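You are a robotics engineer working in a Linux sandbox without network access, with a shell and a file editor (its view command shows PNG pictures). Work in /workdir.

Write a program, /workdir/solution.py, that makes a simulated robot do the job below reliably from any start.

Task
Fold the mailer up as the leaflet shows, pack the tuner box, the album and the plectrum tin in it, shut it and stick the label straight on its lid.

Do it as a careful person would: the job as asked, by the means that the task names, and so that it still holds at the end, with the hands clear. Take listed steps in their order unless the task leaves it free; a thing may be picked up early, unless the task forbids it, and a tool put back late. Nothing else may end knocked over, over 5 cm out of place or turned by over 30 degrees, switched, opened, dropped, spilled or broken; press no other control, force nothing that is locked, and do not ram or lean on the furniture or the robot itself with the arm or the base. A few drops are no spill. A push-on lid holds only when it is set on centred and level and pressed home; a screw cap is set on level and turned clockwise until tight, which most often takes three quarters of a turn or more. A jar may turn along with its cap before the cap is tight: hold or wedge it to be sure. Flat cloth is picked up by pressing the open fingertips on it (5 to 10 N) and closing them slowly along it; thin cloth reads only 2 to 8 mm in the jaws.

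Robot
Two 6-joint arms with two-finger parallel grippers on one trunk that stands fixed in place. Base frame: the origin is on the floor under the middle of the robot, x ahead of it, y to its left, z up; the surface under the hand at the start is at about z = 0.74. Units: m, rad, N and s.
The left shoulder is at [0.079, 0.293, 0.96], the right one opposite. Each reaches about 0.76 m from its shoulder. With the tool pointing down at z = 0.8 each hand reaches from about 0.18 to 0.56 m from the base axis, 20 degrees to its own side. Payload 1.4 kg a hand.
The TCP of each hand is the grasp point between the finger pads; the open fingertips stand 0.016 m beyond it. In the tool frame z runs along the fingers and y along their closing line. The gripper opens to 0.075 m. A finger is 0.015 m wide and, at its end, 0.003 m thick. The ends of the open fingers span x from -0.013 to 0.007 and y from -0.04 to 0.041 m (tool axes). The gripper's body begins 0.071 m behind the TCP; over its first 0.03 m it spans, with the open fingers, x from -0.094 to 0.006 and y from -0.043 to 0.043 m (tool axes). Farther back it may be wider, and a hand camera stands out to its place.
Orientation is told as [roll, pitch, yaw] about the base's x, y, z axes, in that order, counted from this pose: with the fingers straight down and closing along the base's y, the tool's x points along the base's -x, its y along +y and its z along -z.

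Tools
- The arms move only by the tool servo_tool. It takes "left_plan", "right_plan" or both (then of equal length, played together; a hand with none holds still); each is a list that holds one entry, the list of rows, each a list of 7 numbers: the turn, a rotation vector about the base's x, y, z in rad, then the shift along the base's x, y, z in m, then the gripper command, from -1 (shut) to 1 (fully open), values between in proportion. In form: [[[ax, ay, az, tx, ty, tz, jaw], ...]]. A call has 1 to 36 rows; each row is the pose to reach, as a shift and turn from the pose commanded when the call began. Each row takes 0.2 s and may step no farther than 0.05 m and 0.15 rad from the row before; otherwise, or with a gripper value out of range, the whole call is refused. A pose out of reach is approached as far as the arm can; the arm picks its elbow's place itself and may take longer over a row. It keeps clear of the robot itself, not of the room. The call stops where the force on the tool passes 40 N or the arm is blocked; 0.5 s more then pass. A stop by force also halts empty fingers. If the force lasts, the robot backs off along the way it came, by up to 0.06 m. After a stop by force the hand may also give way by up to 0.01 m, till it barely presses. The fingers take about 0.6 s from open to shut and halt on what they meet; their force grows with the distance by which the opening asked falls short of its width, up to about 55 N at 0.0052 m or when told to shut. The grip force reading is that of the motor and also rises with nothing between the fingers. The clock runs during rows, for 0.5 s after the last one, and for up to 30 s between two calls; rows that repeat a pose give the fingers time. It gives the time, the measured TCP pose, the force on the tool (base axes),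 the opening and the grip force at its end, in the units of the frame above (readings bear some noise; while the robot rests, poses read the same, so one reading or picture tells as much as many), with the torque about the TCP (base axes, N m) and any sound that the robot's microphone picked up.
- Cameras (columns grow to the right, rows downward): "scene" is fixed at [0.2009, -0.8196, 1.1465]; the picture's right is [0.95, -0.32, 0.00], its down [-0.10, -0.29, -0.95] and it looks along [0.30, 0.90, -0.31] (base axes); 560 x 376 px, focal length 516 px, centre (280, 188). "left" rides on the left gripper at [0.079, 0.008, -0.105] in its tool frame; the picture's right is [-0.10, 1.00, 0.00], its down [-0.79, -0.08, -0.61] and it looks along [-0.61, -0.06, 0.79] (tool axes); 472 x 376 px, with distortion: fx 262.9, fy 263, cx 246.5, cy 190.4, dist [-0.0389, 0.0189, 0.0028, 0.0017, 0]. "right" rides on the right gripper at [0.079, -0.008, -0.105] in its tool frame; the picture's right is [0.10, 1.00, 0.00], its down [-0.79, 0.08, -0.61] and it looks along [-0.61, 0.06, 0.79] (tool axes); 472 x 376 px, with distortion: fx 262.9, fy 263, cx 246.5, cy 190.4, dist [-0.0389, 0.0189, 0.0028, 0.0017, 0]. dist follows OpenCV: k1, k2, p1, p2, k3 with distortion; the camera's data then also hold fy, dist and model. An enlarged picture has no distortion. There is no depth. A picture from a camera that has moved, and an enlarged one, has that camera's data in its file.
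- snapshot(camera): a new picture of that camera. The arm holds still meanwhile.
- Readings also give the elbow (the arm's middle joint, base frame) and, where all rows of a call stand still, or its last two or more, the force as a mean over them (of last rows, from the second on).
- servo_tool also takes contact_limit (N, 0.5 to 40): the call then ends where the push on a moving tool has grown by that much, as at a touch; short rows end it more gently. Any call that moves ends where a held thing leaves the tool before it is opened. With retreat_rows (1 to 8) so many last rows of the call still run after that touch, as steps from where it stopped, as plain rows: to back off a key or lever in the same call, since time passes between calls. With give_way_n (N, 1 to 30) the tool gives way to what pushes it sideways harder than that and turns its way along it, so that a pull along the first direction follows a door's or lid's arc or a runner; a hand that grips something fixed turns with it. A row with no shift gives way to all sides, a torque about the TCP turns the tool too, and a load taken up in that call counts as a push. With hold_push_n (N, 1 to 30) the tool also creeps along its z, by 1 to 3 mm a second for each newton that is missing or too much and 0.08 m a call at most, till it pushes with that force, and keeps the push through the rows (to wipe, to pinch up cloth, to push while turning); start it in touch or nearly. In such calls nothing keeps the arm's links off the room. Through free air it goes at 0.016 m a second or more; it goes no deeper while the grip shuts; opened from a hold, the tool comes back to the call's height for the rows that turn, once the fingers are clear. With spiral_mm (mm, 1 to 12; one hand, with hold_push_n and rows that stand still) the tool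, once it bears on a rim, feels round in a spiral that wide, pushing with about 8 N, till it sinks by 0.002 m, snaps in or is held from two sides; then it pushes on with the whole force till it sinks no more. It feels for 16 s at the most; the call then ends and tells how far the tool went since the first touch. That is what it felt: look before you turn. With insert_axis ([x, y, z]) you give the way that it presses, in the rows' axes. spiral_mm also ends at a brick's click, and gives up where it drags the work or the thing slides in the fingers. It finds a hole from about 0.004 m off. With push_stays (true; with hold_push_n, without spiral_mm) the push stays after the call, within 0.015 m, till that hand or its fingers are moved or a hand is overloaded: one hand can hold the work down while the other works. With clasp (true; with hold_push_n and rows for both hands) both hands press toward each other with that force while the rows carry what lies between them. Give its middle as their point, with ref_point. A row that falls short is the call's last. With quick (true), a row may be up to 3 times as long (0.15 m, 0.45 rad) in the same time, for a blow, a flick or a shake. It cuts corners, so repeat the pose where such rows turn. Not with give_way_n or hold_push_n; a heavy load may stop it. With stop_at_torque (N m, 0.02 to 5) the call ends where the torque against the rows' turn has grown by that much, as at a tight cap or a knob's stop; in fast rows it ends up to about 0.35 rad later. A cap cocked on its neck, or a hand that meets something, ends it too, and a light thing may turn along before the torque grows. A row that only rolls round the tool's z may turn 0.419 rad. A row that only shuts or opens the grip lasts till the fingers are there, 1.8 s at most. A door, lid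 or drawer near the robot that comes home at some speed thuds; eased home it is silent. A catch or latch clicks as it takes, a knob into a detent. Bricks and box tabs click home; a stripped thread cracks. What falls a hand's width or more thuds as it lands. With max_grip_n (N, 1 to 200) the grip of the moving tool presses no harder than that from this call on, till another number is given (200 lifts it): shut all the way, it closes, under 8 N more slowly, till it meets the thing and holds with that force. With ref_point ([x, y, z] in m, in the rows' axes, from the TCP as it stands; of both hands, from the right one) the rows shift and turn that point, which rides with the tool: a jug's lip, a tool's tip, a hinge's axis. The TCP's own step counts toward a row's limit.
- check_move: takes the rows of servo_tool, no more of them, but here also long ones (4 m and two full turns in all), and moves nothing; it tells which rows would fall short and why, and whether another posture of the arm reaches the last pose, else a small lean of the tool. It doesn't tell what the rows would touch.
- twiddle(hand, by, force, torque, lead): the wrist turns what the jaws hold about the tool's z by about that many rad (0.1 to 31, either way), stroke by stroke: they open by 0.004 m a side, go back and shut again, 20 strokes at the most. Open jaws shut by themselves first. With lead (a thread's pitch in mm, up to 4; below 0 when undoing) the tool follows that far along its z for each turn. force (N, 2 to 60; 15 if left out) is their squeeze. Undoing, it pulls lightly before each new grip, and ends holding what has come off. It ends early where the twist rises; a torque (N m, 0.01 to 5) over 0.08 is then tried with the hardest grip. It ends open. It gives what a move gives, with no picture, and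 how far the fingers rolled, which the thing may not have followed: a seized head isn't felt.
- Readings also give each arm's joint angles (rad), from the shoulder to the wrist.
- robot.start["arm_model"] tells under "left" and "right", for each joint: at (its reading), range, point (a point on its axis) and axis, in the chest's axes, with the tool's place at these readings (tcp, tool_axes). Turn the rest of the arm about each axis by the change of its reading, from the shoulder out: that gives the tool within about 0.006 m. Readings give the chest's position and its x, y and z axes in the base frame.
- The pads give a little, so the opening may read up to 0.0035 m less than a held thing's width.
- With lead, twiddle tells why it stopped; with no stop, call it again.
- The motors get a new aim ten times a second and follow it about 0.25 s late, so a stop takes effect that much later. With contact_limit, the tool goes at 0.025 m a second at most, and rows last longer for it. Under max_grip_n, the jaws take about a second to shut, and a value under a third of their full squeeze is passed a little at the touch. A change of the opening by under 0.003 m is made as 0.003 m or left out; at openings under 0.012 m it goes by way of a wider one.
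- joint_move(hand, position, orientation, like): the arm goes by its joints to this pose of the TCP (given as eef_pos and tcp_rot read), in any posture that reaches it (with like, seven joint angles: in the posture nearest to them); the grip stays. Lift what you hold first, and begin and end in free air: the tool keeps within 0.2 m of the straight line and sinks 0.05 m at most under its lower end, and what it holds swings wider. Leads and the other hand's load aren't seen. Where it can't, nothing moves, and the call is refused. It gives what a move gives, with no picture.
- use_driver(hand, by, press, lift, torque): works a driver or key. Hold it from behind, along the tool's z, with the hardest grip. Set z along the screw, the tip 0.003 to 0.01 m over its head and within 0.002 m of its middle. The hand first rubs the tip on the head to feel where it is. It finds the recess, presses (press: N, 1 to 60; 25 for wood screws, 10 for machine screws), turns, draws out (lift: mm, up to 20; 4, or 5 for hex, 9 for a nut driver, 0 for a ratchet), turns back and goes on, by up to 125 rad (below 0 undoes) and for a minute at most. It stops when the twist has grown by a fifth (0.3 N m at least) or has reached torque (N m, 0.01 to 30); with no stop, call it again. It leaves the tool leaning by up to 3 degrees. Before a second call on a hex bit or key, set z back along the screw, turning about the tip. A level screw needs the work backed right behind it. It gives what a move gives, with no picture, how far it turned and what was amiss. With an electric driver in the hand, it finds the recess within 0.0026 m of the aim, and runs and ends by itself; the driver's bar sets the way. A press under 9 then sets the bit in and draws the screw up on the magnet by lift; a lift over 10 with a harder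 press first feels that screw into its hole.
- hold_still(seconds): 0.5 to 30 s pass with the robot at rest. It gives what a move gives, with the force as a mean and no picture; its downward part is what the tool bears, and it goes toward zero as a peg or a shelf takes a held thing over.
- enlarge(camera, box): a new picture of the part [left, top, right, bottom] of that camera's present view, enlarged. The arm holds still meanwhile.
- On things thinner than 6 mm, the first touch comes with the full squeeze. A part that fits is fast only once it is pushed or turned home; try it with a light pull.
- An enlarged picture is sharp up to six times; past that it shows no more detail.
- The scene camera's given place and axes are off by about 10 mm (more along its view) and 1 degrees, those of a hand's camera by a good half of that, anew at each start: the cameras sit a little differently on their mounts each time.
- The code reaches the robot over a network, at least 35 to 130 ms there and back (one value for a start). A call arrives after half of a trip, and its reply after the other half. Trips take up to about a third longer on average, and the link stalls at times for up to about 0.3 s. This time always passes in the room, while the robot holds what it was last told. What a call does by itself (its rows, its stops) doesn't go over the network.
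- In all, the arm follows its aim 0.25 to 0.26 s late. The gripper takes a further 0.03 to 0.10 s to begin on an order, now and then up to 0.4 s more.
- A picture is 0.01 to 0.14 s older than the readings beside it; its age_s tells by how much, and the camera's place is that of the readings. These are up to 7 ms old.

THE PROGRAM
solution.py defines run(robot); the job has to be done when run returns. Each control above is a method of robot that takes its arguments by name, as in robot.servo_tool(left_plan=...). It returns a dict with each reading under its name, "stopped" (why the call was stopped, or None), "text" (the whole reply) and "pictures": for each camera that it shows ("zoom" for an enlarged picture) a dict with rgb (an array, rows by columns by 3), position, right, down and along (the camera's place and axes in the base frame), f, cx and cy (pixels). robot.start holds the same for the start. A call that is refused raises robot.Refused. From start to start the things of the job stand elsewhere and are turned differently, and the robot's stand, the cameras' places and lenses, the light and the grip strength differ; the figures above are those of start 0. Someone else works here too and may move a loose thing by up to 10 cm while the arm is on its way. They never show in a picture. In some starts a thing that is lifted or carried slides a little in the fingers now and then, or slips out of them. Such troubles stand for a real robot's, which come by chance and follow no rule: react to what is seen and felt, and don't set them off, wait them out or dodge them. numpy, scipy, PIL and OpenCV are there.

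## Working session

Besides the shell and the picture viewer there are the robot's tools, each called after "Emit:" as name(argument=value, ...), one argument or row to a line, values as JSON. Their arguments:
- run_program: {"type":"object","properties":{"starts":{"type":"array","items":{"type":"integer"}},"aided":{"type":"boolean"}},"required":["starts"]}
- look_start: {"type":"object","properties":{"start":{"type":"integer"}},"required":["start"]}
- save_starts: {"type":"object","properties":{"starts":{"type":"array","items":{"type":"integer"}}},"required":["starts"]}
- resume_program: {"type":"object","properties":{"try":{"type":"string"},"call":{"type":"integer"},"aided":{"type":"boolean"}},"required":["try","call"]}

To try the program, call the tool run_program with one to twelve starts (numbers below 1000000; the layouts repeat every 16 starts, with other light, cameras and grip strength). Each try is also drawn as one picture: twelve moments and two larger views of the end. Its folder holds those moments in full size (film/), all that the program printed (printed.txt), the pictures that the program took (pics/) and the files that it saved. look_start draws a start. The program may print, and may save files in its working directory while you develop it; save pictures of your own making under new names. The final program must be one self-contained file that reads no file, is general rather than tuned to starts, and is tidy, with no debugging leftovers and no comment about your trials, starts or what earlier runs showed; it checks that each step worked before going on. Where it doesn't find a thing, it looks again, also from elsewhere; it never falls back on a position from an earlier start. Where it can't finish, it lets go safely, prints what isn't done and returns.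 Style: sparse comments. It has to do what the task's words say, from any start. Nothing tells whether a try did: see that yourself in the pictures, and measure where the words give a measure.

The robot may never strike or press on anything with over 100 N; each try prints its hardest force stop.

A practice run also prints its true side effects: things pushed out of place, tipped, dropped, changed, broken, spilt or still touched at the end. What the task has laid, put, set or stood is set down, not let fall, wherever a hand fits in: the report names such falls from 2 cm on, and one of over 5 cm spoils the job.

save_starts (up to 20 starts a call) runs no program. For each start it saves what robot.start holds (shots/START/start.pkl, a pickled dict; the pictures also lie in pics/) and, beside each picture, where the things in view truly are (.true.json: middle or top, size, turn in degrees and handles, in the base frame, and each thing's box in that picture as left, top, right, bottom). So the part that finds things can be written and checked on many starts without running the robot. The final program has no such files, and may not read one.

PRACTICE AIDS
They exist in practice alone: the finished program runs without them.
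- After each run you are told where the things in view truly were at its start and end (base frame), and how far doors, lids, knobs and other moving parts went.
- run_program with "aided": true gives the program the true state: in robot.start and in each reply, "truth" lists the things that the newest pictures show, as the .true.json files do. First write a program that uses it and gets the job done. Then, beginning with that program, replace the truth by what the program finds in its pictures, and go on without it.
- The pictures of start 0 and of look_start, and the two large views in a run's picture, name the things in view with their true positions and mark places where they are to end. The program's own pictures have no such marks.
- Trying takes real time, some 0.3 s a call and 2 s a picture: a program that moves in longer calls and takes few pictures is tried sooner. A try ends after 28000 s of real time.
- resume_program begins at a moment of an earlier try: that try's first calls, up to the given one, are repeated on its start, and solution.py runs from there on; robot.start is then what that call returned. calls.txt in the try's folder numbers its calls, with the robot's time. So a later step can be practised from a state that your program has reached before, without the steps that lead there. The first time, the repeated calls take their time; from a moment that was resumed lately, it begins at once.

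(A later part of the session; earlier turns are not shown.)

```bash
cd /workdir; cat src/job.py
```

```text
class Job(Label):
    """The steps of the job. Each begins and ends with the hands clear, so that it can be done over."""

    def expect(self, **angles):
        self.angles.update(radians(**angles))

    def lock(self, **angles):
        self.expect(**angles)
        self.locked |= set(angles)

    def finish(self, *arms):
        self.park(*arms)
        self.look(0.012, **self.loose)

    def open_off(self, arm, opening=0.03, back=0.06):
        self.move({arm: [Way(push=NO_PUSH), Way(), Way()] * bool(arm.push.any()) + [Way(opening=opening)]}, hold=2)
        arm.lever = np.zeros(3)
        self.move({arm: Way(shift(arm.goal, -back * arm.goal[:3, 2]))})

    def steady(self, holder, *plans):
        """Takes the front wall and stands it upright; holds the mailer down by it if the other hand has plans."""
        plan = self.steady_plan(holder, np.vstack([NOTHING] + [p.swept() for p in plans]))
        self.approach(plan)
        self.follow(plan, (1, 2))
        self.move({holder: Way()}, hold=3)
        require(holder.width > 0.0008, "the front wall was missed")
        before = self.frame("front")
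        if "front" in self.locked:
            holder.lever = holder.goal[:3, :3].T @ (0.04 * self.way(1, 0) + 0.06 * Z)
        else:
            self.expect(front=FRONT)
        self.move({holder: Way(self.frame("front") @ inv(before) @ holder.goal, push=-STEADY * Z * bool(plans), speed=0.008)})
        if plans:
            holder.rest()
            self.move({holder: Way()})

    def take_station(self, edge=0.0):
        """Slides the mailer by its front wall to where it is handiest."""
        goal = self.best_station(self.edge - edge)
        distance, angle = gap(self.M, goal)
        if distance < 0.016 and angle < 5 * D:
            return
        arm = self.right if self.M[1, 3] < 0.04 else self.left
        self.steady(arm)
        for _ in range(3):
            self.move({arm: Way(goal @ inv(self.M) @ arm.goal, speed=0.012)})
            self.M = goal
            self.look(0.016)
            distance, angle = gap(self.M, goal)
            if distance < 0.009 and angle < 3 * D:
                break
        self.open_off(arm)
        self.park(arm)
        self.look(front=(66, 99))

    def prise_front(self):
        """Lifts the front wall's edge off the table; the left hand stays on the mailer."""
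        L, R = self.left, self.right
        prise = self.prise_plan(R, "front", (-0.129, -0.06), (-1, 0), 33)
        swept = np.vstack([prise.swept(), self.front_plan(R, 12).swept(slice(0, 11))])
        for _ in range(4):
            if self.degrees("front") < 5.5:
                self.take_edge(prise)
            hold = self.plan_hold(L, [(0.03, 0.02), (0.03, 0.05)], self.things(front=90 * D), swept, self.way(-1, 0) * 5)
            self.hold(hold)
            if self.degrees("front") < 5.5:
                self.move({R: Way(push=self.way(1, 0) * 12 - 26 * Z), L: Way(push=self.way(-1, 0) * 5 - HOLD * Z)})
                self.move({R: Way()}, hold=2, max_grip_n=18)
                for way in self.roll_edge(prise):
                    if R.width > 0.05:
                        self.move({R: way})
                        self.move({R: Way()}, max_grip_n=25)
                self.work(R, [Way(push=-HOLD * Z)])
                self.leave_edge(R)
                self.look(0.004, front=(0, 30))
            if self.degrees("front") >= 5.5:
                return hold
            self.let_up(hold)
        raise Failed("the front wall stays flat")

    def raise_front(self):
        L, R = self.left, self.right
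        self.loose = dict(front=(0, 105), fear_l=(-24, 9), fear_r=(-24, 9))
        if self.degrees("front") > 76:
            return
        hold = self.prise_front()
        plan = self.front_plan(R, self.degrees("front"), self.occupied(L))
        poses = self.approach(plan)
        self.land(R, poses[1])
        T = shift(poses[2], self.way(1, 0) * 0.002)
        T[2, 3] = R.at[2, 3] - 0.002
        self.move({R: Way(T, speed=0.004)})
        self.follow(plan, range(2, 11), 0.006)
        self.move({R: Way()}, hold=3)
        require(R.width > 0.0008, "the front wall was missed")
        self.let_up(hold)
        self.park(L)
        self.follow(plan, range(11, 16), 0.005)
        self.robot.hold_still(seconds=20)
        self.follow(plan, (14, 13, 12, 11))
        self.open_off(R)
        self.expect(front=87)
        self.finish(R)
        require(self.degrees("front") > 70, "the front wall doesn't stand")

    def lift_wing(self, plan):
        """Tips the mailer by its front wall, so that a fingertip gets under the lid's wing."""
        L, R = self.left, self.right
        poses = self.approach(plan)
        self.land(L, poses[1])
        down = R.goal
        self.move({R: Way(turn(self.way(1, 0), down[:3, 3], 1.5 * D) @ turn(self.way(0, 1), self.spot(0.316, 0), 7 * D) @ down, speed=0.01)})
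        T = poses[2].copy()
        T[2, 3] = L.at[2, 3] - 0.001
        self.move({L: Way(T, speed=0.005)})
        self.move({R: Way(down, speed=0.01)})
        self.open_off(R, 0.02)

    def raise_back(self):
        L, R = self.left, self.right
        self.loose = dict(back=(0, 105), lid=(-15, 24), wing_l=(-24, 24), bear_l=(-24, 9), bear_r=(-24, 9))
        if self.degrees("back") > 45:
            return
        self.take_station(0.05)
        plan = self.back_plan(L)
        swing = np.vstack([self.things(back=a * D) for a in (10, 45, 70, 90, 104)])
        hold = self.plan_hold(R, [(-0.01, 0.0), (-0.02, -0.015), (-0.028, -0.005)], swing, plan.swept(slice(0, 12)), self.way(1, 0) * 2)
        self.steady(R)
        self.lift_wing(plan)
        self.hold(hold, 15)
        before = self.M
        self.look(back=(0, 18), wing_l=(0, 30))
        plan.poses = [self.M @ inv(before) @ T for T in plan.poses]
        self.follow(plan, range(3, 11))
        self.move({L: Way()}, hold=3)
        require(L.width > 0.0008, "the lid's wing was missed")
        self.expect(back=105, wing_l=0)
        self.follow(plan, (11, 12))
        self.let_up(hold)
        self.park(R)
        self.follow(plan, range(13, 17))
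        self.robot.hold_still(seconds=30)
        self.follow(plan, (15, 14, 13, 12, 17), 0.01, False)
        self.open_off(L, 0.06, 0.07)
        self.expect(back=87, lid=0)
        self.finish(L)
        require(self.degrees("back") > 55, "the back wall doesn't stand")

    def fold_front_ears(self):
        self.loose = dict(front=(66, 96), fear_l=(-15, 111), fear_r=(-15, 111))
        self.take_station()
        arms = self.left, self.right
        first = self.front_ear_plan(self.left, self.front_ear_plan(self.right).swept(slice(2, 3)))
        plans = {self.left: first, self.right: self.front_ear_plan(self.right, first.swept(slice(6, 7)))}
        for a in arms:
            self.approach(plans[a])
            self.follow(plans[a], [1])
        self.move({a: Way(plans[a].poses[2], 0.0) for a in arms}, hold=3)
        require(all(a.width > 0.0008 for a in arms), "a front ear was missed")
        for a in arms:
            self.follow(plans[a], range(3, 10))
            self.robot.hold_still(seconds=4)
            self.follow(plans[a], (8, 7, 6))
        self.move({a: Way(opening=0.02) for a in arms}, hold=2)
        self.move({a: Way(shift(a.goal, -0.05 * a.goal[:3, 2])) for a in arms})
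        self.expect(fear_l=88, fear_r=88)
        self.finish(*arms)
        require(min(self.degrees("fear_l"), self.degrees("fear_r")) > 70, "the front ears aren't in")

    def fold_back_ear(self, arm):
        k, ear = arm.side, "bear_" + NAME[arm.side]
        self.loose = {"back": (51, 99), ear: (-15, 120)}
        if self.degrees(ear) > 78:
            return
        self.take_station()
        plan = self.back_ear_plan(arm)
        hold = self.plan_hold(self.other(arm), [(0.0, -k * 0.03), (0.0, -k * 0.05), (0.01, -k * 0.065)], self.things(), plan.swept(), self.way(0, k))
        self.approach(plan)
        self.hold(hold, 16)
        n = len(plan.Q)
        self.follow(plan, range(1, n))
        self.robot.hold_still(seconds=4)
        self.follow(plan, range(n - 2, max(n - 8, 0), -1), loaded=False)
        self.move({arm: Way(shift(arm.goal, -0.06 * arm.goal[:3, 2]))})
        self.expect(**{ear: 90})
        self.let_up(hold)
        self.finish(hold.arm, arm)
        require(self.degrees(ear) > 72, "a back ear isn't in")

    def stand_back(self, plan):
        arm = plan.arm
        self.approach(plan)
        self.follow(plan, (1, 2))
        self.move({arm: Way()}, hold=3)
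        require(arm.width > 0.0008, "the lid's wing was missed")
        self.follow(plan, (3, 4))
        self.robot.hold_still(seconds=15)
        self.follow(plan, (5, 6))
        self.expect(back=87)

    def get_under(self, plan):
        """Tips the mailer to get a finger under a side wall; moves the plan by as much as the mailer slid."""
        arm, k = plan.arm, plan.arm.side
        holder = self.other(arm)
        down, was = holder.goal, holder.at
        tip = turn(self.way(k, 0), self.spot(0, -k * 0.108), 4.5 * D) @ turn(self.way(0, 1), self.spot(0.0665, 0), 4 * D)
        self.follow(plan, [1])
        self.move({holder: [Way(push=NO_PUSH), Way(tip @ down, speed=0.004)]})
        self.follow(plan, [2], 0.005)
        self.move({holder: [Way(down, speed=0.004), Way(push=-STEADY * Z)], arm: Way(plan.poses[3], push=plan.aims[3].push, speed=0.004)})
        slid = shift(turn(Z, was[:3, 3], logr(holder.at[:3, :3] @ was[:3, :3].T)[2]), (holder.at - was)[:3, 3] * [1, 1, 0])
        plan.poses, self.M = [slid @ T for T in plan.poses], slid @ self.M

    def crimp_side(self, plan, clicks):
        """Squeezes the inner wall flat, then strokes and wrings it down until its tabs click; gives the wall's place."""
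        arm, between_pads = plan.arm, [0, 0, -0.025]
        self.follow(plan, [-3], 0.005)
        self.follow(plan, [-2], 0.005, max_grip_n=200)
        self.move({arm: Way()}, hold=4)
        for _ in range(3):
            if arm.width > 0.012:  # the tabs drag on the floor
                self.move({arm: Way(shift(arm.goal, 0.004 * Z), speed=0.002)}, hold=3)
        require(0.005 < arm.width < 0.014, "a side wall was missed")
        self.move({arm: Way()}, hold=2, max_grip_n=14)
        self.move({arm: [Way(push=-10 * Z), Way(plan.poses[-1], speed=0.002)]})
        self.move({arm: Way(push=NO_PUSH)})
        arm.rest()
        T, wall = arm.goal, app(arm.at, between_pads)
        self.move({arm: Way(opening=0.02)}, hold=1, max_grip_n=200)
        for angle in (10, 13, 16, 18):
            if self.clicks == clicks:
                self.move({arm: Way(opening=0.0)}, hold=4)
                self.move({arm: Way(turn(self.way(arm.side, 0), app(T, between_pads), angle * D) @ T, push=-10 * Z, speed=0.003)}, hold=2)
                wall = app(arm.at, between_pads)
                self.move({arm: [Way(push=NO_PUSH), Way(opening=0.02), Way(), Way(), Way(), Way(T)]})
        require(self.clicks > clicks, "a side wall didn't click home")
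        return wall

    def press_top(self, arm, wall):
        """Presses the shut fingertips on top of a side wall, so that its tabs go fully home."""
        top = pose(arm.goal[:3, :3], [*wall[:2], TABLE + 0.066])
        self.move({arm: [Way(opening=0.026), Way(), Way(shift(top, 0.012 * Z), speed=0.015), Way(opening=0.0)]}, hold=2)
        for out in (-0.001, 0.004, -0.006):
            self.land(arm, shift(top, out * self.way(0, arm.side)))
            self.move({arm: Way(push=-27 * Z)}, hold=2, again=0)
            met = arm.at[2, 3] > TABLE + 0.055
            self.lift_off(arm, shift(top, 0.04 * Z))
            if met:
                return

    def fold_side(self, arm):
        holder, n = self.other(arm), NAME[arm.side]
        outer, top, inner = "outer_" + n, "top_" + n, "inner_" + n
        self.loose = {outer: (0, 93), top: (0, 102), inner: (0, 111)}
        self.take_station()
        begun = self.degrees(outer) > 30 and self.degrees(top) + self.degrees(inner) > 60
        plan = self.side_plan(arm, begun)
        if "back" in self.locked:
            self.steady(holder, plan)
        else:
            self.loose.update(back=(51, 99), lid=(-15, 24))
            upright = self.upright_plan(arm)
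            self.steady(holder, plan, upright)
            self.stand_back(upright)
        self.approach(plan)
        clicks = self.clicks
        if not begun:
            self.get_under(plan)
            self.follow(plan, range(3, 9), 0.005)
            self.expect(**{outer: 87, top: 6, inner: 6})
            self.look(0.004, **{outer: (0, 93)})
            require(self.degrees(outer) > 55, "a side wall slipped off the finger")
        self.follow(plan, range(1 if begun else 9, len(plan.Q) - 3), 0.005)
        self.expect(**{outer: 90, top: 77, inner: 101})
        self.press_top(arm, self.crimp_side(plan, clicks))
        self.lock(front=89, back=89.5, **{outer: 89.6, top: 88, inner: 91.5, "fear_" + n: 89.6, "bear_" + n: 89.6})
        self.open_off(holder)
        self.finish(holder, arm)

    def fold_tuck(self, arm):
        holder = self.other(arm)
        self.loose = dict(lid=(-24, 15), tuck=(0, 111))
        if self.degrees("tuck") > 50:
            return
        self.take_station()
        self.steady(holder, self.tuck_plan(arm))
        plan = self.tuck_plan(arm)
        self.approach(plan)
        self.follow(plan, (1, 2))
        self.move({arm: Way()}, hold=3)
        require(arm.width > 0.0008, "the tuck flap was missed")
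        self.follow(plan, range(3, 9))
        self.robot.hold_still(seconds=5)
        self.follow(plan, (7, 6, 5, 9, 10))
        self.expect(tuck=66)
        self.park(arm)
        self.open_off(holder)
        self.finish(holder)
        require(self.degrees("tuck") > 50, "the tuck flap doesn't stay folded")

    def crimp_tuck(self, arm):
        self.loose = dict(lid=(-15, 24), tuck=(48, 111))
        plan = self.crimp_plan(arm)
        self.approach(plan)
        self.follow(plan, range(1, 7), 0.005)
        self.robot.hold_still(seconds=3)
        self.follow(plan, (7, 8))
        self.expect(tuck=83)
        self.finish(arm)
        require(self.degrees("tuck") > 72, "the tuck flap doesn't stay folded")

    def fold_wing(self, arm):
        wing, holder = "wing_" + NAME[arm.side], self.other(arm)
        self.loose = {"lid": (-24, 24), wing: (-9, 129)}
        self.take_station()
        self.steady(holder, self.wing_plan(arm))
        plan = self.wing_plan(arm)
        self.approach(plan)
        self.follow(plan, range(1, 13), 0.006)
        self.robot.hold_still(seconds=3)
        self.follow(plan, [13])
        self.expect(**{wing: 95})
        self.park(arm)
        self.open_off(holder)
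        self.finish(holder)
        require(self.degrees(wing) > 78, "a wing of the lid doesn't stay folded")

    def back_up(self, plan):
        """Sets the fingertips against the foot of the back wall, so that the mailer can't slide away."""
        arm, u = plan.arm, self.way(1, 0)
        _, down, near = self.approach(plan)
        self.land(arm, down)
        self.move({arm: Way(push=-2 * Z - 1.5 * u)})
        for _ in range(4):
            short = (near - arm.at)[:3, 3] @ u
            if short < -0.001:
                self.move({arm: Way(shift(arm.goal, short * u), speed=0.003)})
        self.move({arm: Way(push=-10 * Z - 2.5 * u)})

    def close_lid(self):
        self.loose = dict(lid=(-12, 96), tuck=(51, 111))
        if self.degrees("lid") < 75:
            self.take_station()
            pairs = []
            for arm in (self.left, self.right):
                stop = self.stop_plan(self.other(arm))
                plan = self.close_plan(arm, stop.swept(slice(1, 2)))
                pairs.append((plan, self.stop_plan(stop.arm, plan.swept())))
            plan, stop = min(pairs, key=lambda p: p[0].cost + p[1].cost)
            arm = plan.arm
            self.back_up(stop)
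            self.approach(plan)
            for k in range(1, len(plan.Q)):
                self.move({arm: Way(plan.poses[k], plan.aims[k].opening, plan.aims[k].push, 0.005)})
            self.lift_off(arm, shift(arm.goal, 0.06 * Z))
            self.expect(lid=90, tuck=90)
            self.park(arm)
            self.let_up(stop)
            self.finish(stop.arm)
            require(self.degrees("lid") > 75, "the lid isn't shut")
        home = any(self.dab(self.left, [(-0.05, 0.0)], 0.0, force) < 0.006 for force in (12, 18, 24))
        self.expect(lid=90, tuck=89)
        self.finish(self.left)
        require(home and self.degrees("lid") > 77, "the lid isn't shut")
        self.lock(lid=90.8, tuck=88.7, wing_l=92, wing_r=92)
        self.look()

    def let_go(self):
        """Sets down what is carried, opens both hands and takes them away."""
        for arm in self.arms.values():
            if np.abs(arm.q - PARK).max() < 0.2 or self.peeled and arm is self.right:
                continue
            arm.lever = np.zeros(3)
            self.move({arm: Way(push=NO_PUSH)})
            arm.rest(False)
            if arm is self.carrier:
                self.land(arm, pose(arm.goal[:3, :3], [*arm.goal[:2, 3], TABLE + 0.006]))
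            self.move({arm: Way(opening=min(max(arm.width + 0.02, 0.03), 0.075))}, hold=2, max_grip_n=200)
            self.move({arm: Way(shift(arm.goal, 0.02 * Z - 0.04 * arm.goal[:3, 2]))})
        self.carrier = None
        self.park(self.left, *[self.right] * (not self.peeled))

    def attempt(self, step, *args):
        """Does a step, and does it over where it fails; gives the trouble that remains."""
        trouble = None
        for _ in range(4):
            try:
                if trouble:
                    self.let_go()
                    if self.M is not None:
                        self.look(0.024, **self.loose)
                self.loose = {}
                return step(*args)
            except (Failed, self.robot.Refused) as e:
                trouble = e
        return trouble

    def steps(self):
        L, R = self.left, self.right
        return [("find the blank", self.survey), ("find the things", self.overview), ("make room", self.make_room),
                ("raise the front wall", self.raise_front), ("raise the back wall", self.raise_back),
                ("fold the front ears in", self.fold_front_ears),
                ("fold the left back ear in", self.fold_back_ear, L), ("fold the right back ear in", self.fold_back_ear, R),
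                ("lock the left side", self.fold_side, L), ("lock the right side", self.fold_side, R),
                ("pack the tuner box", self.pack, "tuner box", -0.043, 0.0), ("pack the album", self.pack, "album", -0.04, 0.018),
                ("pack the plectrum tin", self.pack, "plectrum tin", 0.046, 0.0),
                ("fold the tuck flap", self.fold_tuck, L), ("crease the tuck flap", self.crimp_tuck, L),
                ("fold the left wing", self.fold_wing, L), ("fold the right wing", self.fold_wing, R),
                ("shut the lid", self.close_lid), ("stick the label on", self.stick_label), ("smooth the label", self.smooth_label)]
```

```bash
cd /workdir; cat src/folds.py
```

```text
NAME = {1: "l", -1: "r"}
STEADY = 12.0  # N with which the mailer is held down by its front wall
FRONT = 87  # degrees; leaning in, the front wall would be in the way of the inner side walls


def radians(**angles):
    return {n: a * D for n, a in angles.items()}


class Folds(Hands):
    """How the hands go about each fold."""

    def prise_plan(self, arm, panel, edge, out, roll=44, lean=(0.1, 0), other=None):
        o, choices = self.way(*out), []
        pivot = app(self.frame(panel), [*edge, 0]) - 0.0705 * o
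        pivot[2] = TABLE + THICK
        other = self.occupied(self.other(arm)) if other is None else other
        for s in (-1, 1):
            def aim(a, up=0.0):
                leans = [(Y * s, o * np.cos(a * D) + Z * np.sin(a * D), 30), (Z, self.way(*lean, -1), 3)]
                return Aim(pivot + up * Z, [0, -s * 0.0375, 0], leans, 0.075, -(0 if up else HOLD) * Z, self.things(), other, touch=not up)
            choices.append([aim(-2.3, 0.03), aim(-2.3), aim(roll / 2), aim(roll)])
        return self.plan(arm, choices, 4)

    def take_edge(self, plan):
        """Stands one finger beyond a flat flap's crease and squeezes the other on its edge."""
        arm, far, offset = plan.arm, plan.aims[0].on, 0.0
        inward = unit(plan.poses[1][:3, :3] @ far * [1, 1, 0])
        for _ in range(4):
            self.land(arm, shift(self.approach(plan)[1], offset * inward))
            arm.lever = 0.4 * far
            self.move({arm: [Way(push=-HOLD * Z), Way(push=2.5 * inward - HOLD * Z)]})
            self.move({arm: Way(opening=0.0)}, hold=3, max_grip_n=10)
            if arm.width > 0.063:
                arm.rest()
                return
            offset += 0.003 if arm.width > 0.052 else -0.003
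            self.leave_edge(arm)
        raise Failed("a flap's edge was not caught")

    def roll_edge(self, plan):
        """Rolls the hand about the standing finger, which lifts the edge."""
        arm, poses = plan.arm, plan.poses
        on = unit(plan.aims[0].on) * arm.width / 2
        pivot, arm.lever = app(arm.goal, on), 1.2 * on
        turns = [blend(poses[k], poses[k + 1], t)[:3, :3] for k in (1, 2) for t in (0.5, 1)]
        return [Way(pose(R, pivot - R @ on)) for R in turns]

    def leave_edge(self, arm):
        self.move({arm: Way(opening=0.075, push=NO_PUSH)}, max_grip_n=200)
        arm.lever = np.zeros(3)
        arm.rest()
        self.move({arm: Way(shift(arm.goal, 0.03 * Z))})

    def hook(self, panel, edge, out, s, opening, keys, lean=(0.1, 0), other=NOTHING):
        """Aims for a finger that takes a raised flap by its edge and swings it up; shut fingers use their outside.

        A key is (hinge angles, how far the tip is past the edge, force along the flap, force across it, undercut)."""
        o, lean, aims = self.way(*out), self.way(*lean, -1), []
        for angles, depth, along, across, undercut in keys:
            T = self.frame(panel, **angles)
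            by_tip = (o * np.cos(undercut * D) - Z * np.sin(undercut * D)) @ T[:3, :3] @ [*out, 0] < 0
            at, up = app(T, [*(np.array(edge) - depth * by_tip * np.array(out)), 0]), depth * (not by_tip)
            on = [0, s * (opening / 2 if opening else -0.003 - 0.19 * up), -up]
            tilt = (undercut + (0 if opening else 11)) * D
            leans = [(Y * s, o * np.cos(tilt) - Z * np.sin(tilt), ramp(T[2, 2], [0.3, 0.9], [8, 20])), (Z, lean, 4)]
            if not aims:
                aims = [Aim(at + 0.009 * o + up * Z, on, leans, opening, things=self.things(), other=other, touch=not up) for up in (0.035, 0)]
            aims.append(Aim(at, on, leans, opening, T[:3, :3] @ [*(-along * np.array(out)), across], self.things([panel], **angles), other))
        return aims

    def pinch(self, panel, place, along, s, angles, opening=0.0, back=0.0, push=NO_PUSH, on=0, skip=(), firm=25, other=NOTHING, dip=0.0):
        """The aim for fingers astride a flap, pointing along it or dipping under it."""
        T = self.frame(panel, **angles)
        z = T[:3, :3] @ unit([*along, 0])
        z, normal = z * np.cos(dip) - T[:3, 2] * np.sin(dip), T[:3, 2] * np.cos(dip) + z * np.sin(dip)
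        at = app(T, [*place, MID * (1 - abs(on)) - 0.02 * np.sin(dip)]) - back * z
        return Aim(at, [0, -on * s * opening / 2, 0], [(Y * s, normal, 25), (Z, z, firm)], opening, push, self.things([panel, *skip], **angles), other)

    def front_plan(self, arm, now, other=NOTHING):
        """Hooks the front wall up, takes it between the fingers and bends it over."""
        choices, v = [], 0.05 * arm.side
        for s in (-1, 1):
            keys = [(radians(front=a), ramp(a, [now, max(32, now + 5)], [min(0.0625 * np.sin(now * D), 0.02) + 0.001, 0.011]), ramp(a, [25, 60], [6.5, 1]),
                     ramp(a, [now, max(20, now + 5)], [0.5, 4.5]), 16)
                    for a in np.maximum((now, now + 5, now / 2 + 18, 36, 48, 60, 74), now)]
            aims = self.hook("front", (-0.129, v), (-1, 0), s, 0.04, keys, other=other)
            grasp = ("front", (-0.1, v), (1, -0.62 * arm.side), -s)
            aims.append(self.pinch(*grasp, radians(front=78), 0.04, push=self.way(1, 0, 0.15) * 4, on=1))
            aims.append(self.pinch(*grasp, radians(front=78)))
            aims += [self.pinch(*grasp, radians(front=a), push=-8 * Z) for a in (92, 110, 125, 139, 152)]
            choices.append(aims)
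        return self.plan(arm, choices, 5)

    def front_ear_plan(self, arm, other=NOTHING):
        """Takes a front ear by its edge and bends it round."""
        k, ear = arm.side, "fear_" + NAME[arm.side]
        grasp = (ear, (-0.099, k * 0.146), (1, 0), -k)
        now, front = self.degrees(ear), min(self.degrees("front"), 88)
        aims = [self.pinch(*grasp, {}, 0.035, back) for back in (0.05, 0.0)]
        aims += [self.pinch(*grasp, radians(**{ear: max(a, now)}, front=front), other=other) for a in (now, 20, 45, 70, 92, 112, 132, 152)]
        return self.plan(arm, [aims], 1)

    def slip_under(self, under, length):
        """The aims that bring a fingertip down on the table and along it to where `under` has it."""
        under.at[2] = TABLE
        back = -length * unit(under.leans[1][1] * [1, 1, 0])
        return [Aim(under.at + back + up * Z, under.on, under.leans, under.opening, things=self.things(), touch=not up) for up in (0.035, 0)] + [under]

    def side_grip(self, panel, k, s, angles, place, slant, opening, force=(0, 0), dip=0, on=0):
        """The aim for fingers astride a flap of the back wall or lid; force is (along the back wall, across it)."""
        push = self.frame("back", **angles)[:3, :3] @ [-force[0], 0, force[1]]
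        along = (np.sin(slant * D), -k * np.cos(slant * D))
        return self.pinch(panel, (place[0], k * place[1]), along, s, angles, opening, push=push, on=on, firm=6 if opening else 20, dip=dip * D)

    def back_plan(self, arm):
        """Slides a finger under a lid wing, swings lid and back wall up, takes the wing and bends them over."""
        k, wing, choices = arm.side, "wing_" + NAME[arm.side], []
        for s in (-1, 1):
            def aim(a, place, slant, dip=0, opening=0.024, force=(0, 2.5), bent=8, on=1):
                return self.side_grip(wing, k, s, radians(back=a, lid=min(a, 2), **{wing: bent}), place, slant, opening, force, dip, on)
            aims = self.slip_under(aim(0, (0.187, 0.107), 30, 36, 0.05, (0, 0), 0), 0.06)
            aims += [aim(*key) for key in ((14, (0.187, 0.106), 30, 28, 0.045), (23, (0.185, 0.105), 28, 18, 0.035), (35, (0.182, 0.105), 20, 10, 0.03),
                                           (48, (0.18, 0.106), 5, 3), (65, (0.178, 0.109), -18), (85, (0.176, 0.113), -32), (105, (0.176, 0.116), -32))]
            aims += [aim(105, (0.176, 0.118), -32, 0, 0.0, (4, 2.2), bent, 0) for bent in (5, -24)]
            aims += [aim(a, (0.176, 0.118), -32, 0, 0.0, (ramp(a, [105, 145], [7, 5]), ramp(a, [120, 150], [2.2, 8])), 0, 0) for a in (105, 120, 132, 142, 151)]
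            aims.append(aim(90, (0.176, 0.118), -32, 0, 0.0, (0, 0), 0, 0))
            choices.append(aims)
        return self.plan(arm, choices, 4)

    def back_ear_plan(self, arm, other=NOTHING):
        """Pushes a back ear round with the shut fingertips."""
        k, ear = arm.side, "bear_" + NAME[arm.side]
        now, aims = self.degrees(ear), []
        for a, away, up in ((now, 0.016, 0.03), (now, 0.016, 0), (now, 0, 0), *[(a, 0, 0) for a in range(19, 160, 14) if a > now + 8]):
            angles = radians(**{ear: a})
            T = self.frame(ear, **angles)
            n, out = T[:3, 2], k * T[:3, 1]
            lean = self.way(ramp(a, [15, 120], [0, 0.55]), -k * ramp(a, [40, 140], [0.85, 0.3]), -1)
            camera = self.way(-1, -k * ramp(a, [15, 110], [0, 1.2]))
            aims.append(Aim(app(T, [0.1, k * 0.146, -0.005 - away]) + up * unit(Z + out), leans=[(Z, lean, 6), (X, unit(camera - lean * (camera @ lean)), 3)],
                            push=n * 1.2 * (not away), things=self.things(**angles), other=other, touch=not away, room=0.008 if away else 0.025))
        return self.plan(arm, [aims], 3)

    def upright_plan(self, arm):
        """Takes a lid wing and brings the back wall upright."""
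        k, wing, choices = arm.side, "wing_" + NAME[arm.side], []
        now = self.degrees("back")
        for s, slant in ((-1, -30), (1, -30), (-1, -55), (1, -55)):
            def aim(a, opening, back=0.0, force=0):
                place = 0.195 - back * np.sin(slant * D), 0.124 + back * np.cos(slant * D)
                return self.side_grip(wing, k, s, radians(back=a), place, slant, opening, (force, 0))
            choices.append([aim(now, 0.045, 0.06), aim(now, 0.045), aim(now, 0), aim((now + 94) / 2, 0, force=4), aim(94, 0, force=5), aim(88, 0.06), aim(88, 0.06, 0.06)])
        return self.plan(arm, choices, 4)

    def steady_plan(self, arm, other=NOTHING):
        """Takes the front wall, stands it upright and holds the mailer down by it."""
        choices = []
        for s in (-1, 1):
            for v, slant in ((0.04, 0.6), (0.055, 0.3)):
                def aim(angles, opening=0.0, back=0.0, **more):
                    return self.pinch("front", (-0.101, v * arm.side), (1, -slant * arm.side), s, angles, opening, back, firm=12, other=other, **more)
                choices.append([aim({}, 0.04, 0.06), aim({}, 0.04), aim({}), aim(radians(front=FRONT), push=-STEADY * Z)])
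        return self.plan(arm, choices, 20)

    def side_plan(self, arm, begun):
        """Pushes a side wall up from below, rolls its inner half over and squeezes it home between the fingers."""
        k, n, choices = arm.side, NAME[arm.side], []
        outer, top, inner = "outer_" + n, "top_" + n, "inner_" + n
        o, lean = self.way(0, k), self.way(0.2, 0, -1)

        def shape(a, b):
            bent = ramp(b, [0, 26, 113, 135, 180], [0, 13, 100, 92, 90])
            return radians(back=88, **{outer: a, top: bent, inner: b - bent})
        for s in (-1, 1):
            def aim(at, tilt, things, opening=0.0, push=NO_PUSH, face=0.003, up=0.0, touch=True):
                leans = [(Y * s, o * np.cos(tilt * D) - Z * np.sin(tilt * D), 20), (Z, lean, 3)]
                return Aim(at, [0, -s * (opening / 2 + face + 0.19 * up), -up], leans, opening, push, things, touch=touch)

            def rest(a, b):
                return self.things([outer, top, inner, "fear_" + n, "bear_" + n], **shape(a, b))
            aims = [aim(self.spot(-0.03, k * 0.262, 0.045), 42, self.things(back=88 * D), touch=False)]
            aims += [aim(self.spot(-0.03, k * v, 0.008), 42, rest(0, 0)) for v in (0.254, 0.225)]
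            for a, tilt, up, opening in ((12, 42, 0.022, 0), (26, 42, 0.027, 0), (42, 40, 0.027, 0), (58, 34, 0, 0), (74, 28, 0, 0.012), (89, 24, 0, 0.026)):
                T = self.frame(inner, **shape(a, 12))
                at = app(T, [ramp(a, [20, 90], [-0.03, -0.01]), k * (0.241 if up else ramp(a, [74, 89], [0.214, 0.219])), 0])
                aims.append(aim(at, tilt, rest(a, 12), opening, 1.6 * T[:3, 2] - ramp(a, [12, 58], [2, 0]) * k * T[:3, 1], up=up))
            for b, r, tilt, spare, force in ((26, 41, 24, 0.016, 3), (38, 36, 25, 0.016, 3), (50, 31, 27, 0.016, 4), (63, 27, 30, 0.012, 5), (76, 24, 28, 0.006, 6),
                                             (90, 23, 23, 0.003, 7), (103, 23, 19, 0.002, 7), (115, 23, 16, 0.002, 7), (119, 33, 14, 0.001, 6), (124, 44, 11, 0, 4),
                                             (137, 44, 7, -0.001, 3), (150, 45, 3, 0, 2), (160, 45, 0, 0, 0), (180, 44, 0, -0.01, 0), (180, 50, 0, -0.01, 18)):
                at = app(self.frame(inner, **shape(90, b)), [-0.008, k * (0.178 + r / 1000), 0])
                opening = max(((self.spot(0, k * 0.1095) - at) @ o + spare) / np.cos(tilt * D), 0)
                push = -force * unit(Z + ramp(b, [26, 90], [1.2, 0]) * o)
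                aims.append(aim(at, tilt, rest(90, b), opening, push, ramp(b, [76, 105, 160, 180], [0.003, 0, 0, 0.005])))
            if begun:
                aims[:15] = [aim(self.spot(-0.008, k * v, z), 35, rest(90, 180), 0.06, face=0) for v, z in ((0.18, 0.11), (0.18, 0.074), (0.061, 0.08))]
            choices.append(aims)
        return self.plan(arm, choices, 5)

    def tuck_plan(self, arm):
        """Takes the tuck flap from the side and rolls it over, with the lid leaning back."""
        k = arm.side
        grasp = ("tuck", (0.294, k * 0.068), (-0.24, -k * 0.97), -k)
        aims = [self.pinch(*grasp, {}, 0.04, back) for back in (0.06, 0.0)] + [self.pinch(*grasp, {})]
        aims += [self.pinch(*grasp, radians(tuck=a, lid=lid), firm=15) for a, lid in ((28, 0), (54, -3), (78, -8), (100, -13), (116, -18), (130, -24))]
        return self.plan(arm, [aims + [self.pinch(*grasp, radians(tuck=66, lid=-4), 0.024, back, firm=15) for back in (0, 0.06)]], 2)

    def wing_plan(self, arm):
        """One finger pushes a lid wing round; the other passes behind the lid, and they crimp the crease."""
        k, wing, choices = arm.side, "wing_" + NAME[arm.side], []
        T = self.frame("lid")
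        R = T[:3, :3]
        keys = [(0, 0.056, 0.19, -0.018, 0.05, 0), (0, 0.056, 0.141, -0.018, 0.05, 0)]
        for a in (0, 18, 36, 54, 72, 90, 108, 126):
            c, n = np.cos(a * D), np.sin(a * D)
            give = ramp(a, [0, 18, 54, 90, 126], [-0.003, 0.01, 0.01, 0.006, 0])  # the lid yields to the push
            keys.append((a, 0.056, 0.1005 + 0.041 * c + 0.0015 * n, 0.041 * n - 0.0015 * c + give,
                         ramp(a, [54, 72, 108, 126], [0.05, 0.064, 0.06, 0.044]), ramp(a, [54, 90], [4.2, 3.5])))
        keys += [(142, 0.06, 0.058, 0.029, 0.033, 2), (148, 0.064, 0.038, 0.029, 0.031, 0), (162, 0.064, 0.038, 0.019, 0.0205, 0), (95, 0.064, 0.15, 0.05, 0.07, 0)]
        for s in (-1, 1):
            aims = []
            for a, height, v, ahead, opening, force in keys:
                leans = [(Y * s, R[:, 2], 20), (Z, R @ [-0.57, -k * 0.82, 0], 8)]
                push = force * R @ [0, -k * np.sin(min(a, 100) * D), np.cos(min(a, 100) * D)]
                things = self.things([wing] * bool(v < 0.145) + ["lid"] * (a > 100), **radians(**{wing: a}))
                aims.append(Aim(app(T, [0.1295 + height, k * v, MID + ahead]), [0, s * opening / 2, 0], leans, opening, push, things))
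            choices.append(aims)
        return self.plan(arm, choices, 4)

    def cage_plan(self, arm, keys, other=NOTHING):
        """Fingers from above astride the tuck's crease, one on the tuck and one on the lid.

        A key is (lid and tuck angles, each tip's mm from the crease, opening in mm or 0 for both to touch, tilt, N down, N back)."""
        choices = []
        for s in (-1, 1):
            aims = []
            for lid, tuck, r, reach, opening, tilt, down, back in keys[:1] + keys:
                angles = radians(lid=lid, tuck=tuck)
                front = app(self.frame("tuck", **angles), [0.259 + r / 1000, 0, 0])
                rear = app(self.frame("lid", **angles), [0.259 - reach / 1000, 0, 0])
                across = self.way(np.cos(tilt * D), 0, np.sin(tilt * D)) if opening else unit(rear - front)
                width = opening / 1000 or np.linalg.norm(rear - front)
                at = (front + across * width / 2 if r else rear - across * width / 2) + 0.03 * Z * (not aims)
                leans = [(Y * s, across, 25), (Z, unit(np.cross(self.way(0, 1), across) - 0.45 * self.way(0, arm.side)), 5)]
                push = self.way(1, 0) * back - down * Z
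                aims.append(Aim(at, leans=leans, opening=width, push=push, things=self.things(["lid", "tuck"], **angles), other=other))
            choices.append(aims)
        return self.plan(arm, choices, 4)

    def crimp_plan(self, arm):
        """Presses the tuck down along the lid and squeezes their crease."""
        now = self.degrees("tuck")
        return self.cage_plan(arm, [(0, now, 24, 0, 40, 0, 0, 0), (2, max(now, 86), 24, 0, 38, 0, 3, 0), (3, 105, 27, 0, 36, 0, 4, 0), (2, 122, 30, 0, 32, 0, 4, 0),
                                    (0, 138, 31, 0, 26, 0, 2, 0), (0, 155, 32, 0, 18, 0, 0, 0), (0, 100, 38, 0, 52, 0, 0, 0), (0, 45, 48, 0, 52, 0, 0, 0)])

    def close_plan(self, arm, other=NOTHING):
        """Rides the tuck's crease down, squeezes the tuck in behind the front wall and presses the lid home."""
        lid, tuck = self.degrees("lid"), self.degrees("tuck")
        keys = [(13, 90, 20, 0, 34, 0, 4.5, 0), (25, 90, 21, 0, 32, 0, 3.5, 0), (38, 92, 26, 17, 0, 0, 3, 0), (47, 104, 34, 32, 0, 0, 3, 0.5),
                (54, 114, 41, 44, 0, 0, 3, 1), (61, 116, 42, 50, 0, 0, 3, 1.5), (69, 112, 32, 50, 0, 0, 3, 1.5), (76, 105, 20, 50, 0, 0, 3, 1.5),
                (78, 100, 0, 50, 70, 12, 3, 0.5), (85, 95, 0, 50, 70, 8, 4, 0.5), (92, 88, 0, 50, 70, 5, 8, 0)]
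        start = [(lid, tuck, 20, 0, 36, 0, 0, 0), (lid + 3, tuck + 3, 20, 0, 36, 0, 3, 0)]
        return self.cage_plan(arm, start + [key for key in keys if key[0] > lid + 6], other)

    def stop_plan(self, arm, other=NOTHING):
        """Stands the fingertips on the table and slides them up to the back wall."""
        leans = [(Z, self.way(-0.35, -0.65 * arm.side, -0.7), 3)]
        down, near = [Aim(self.spot(u, 0.01 * arm.side), leans=leans, push=-10 * Z, things=self.things(), other=other, room=0.008) for u in (0.082, 0.072)]
        above = Aim(down.at + self.way(0.3, 0, 1) * 0.035, leans=leans, things=self.things(), touch=False, room=0.01)
        return self.plan(arm, [[above, down, near]], 8)
```

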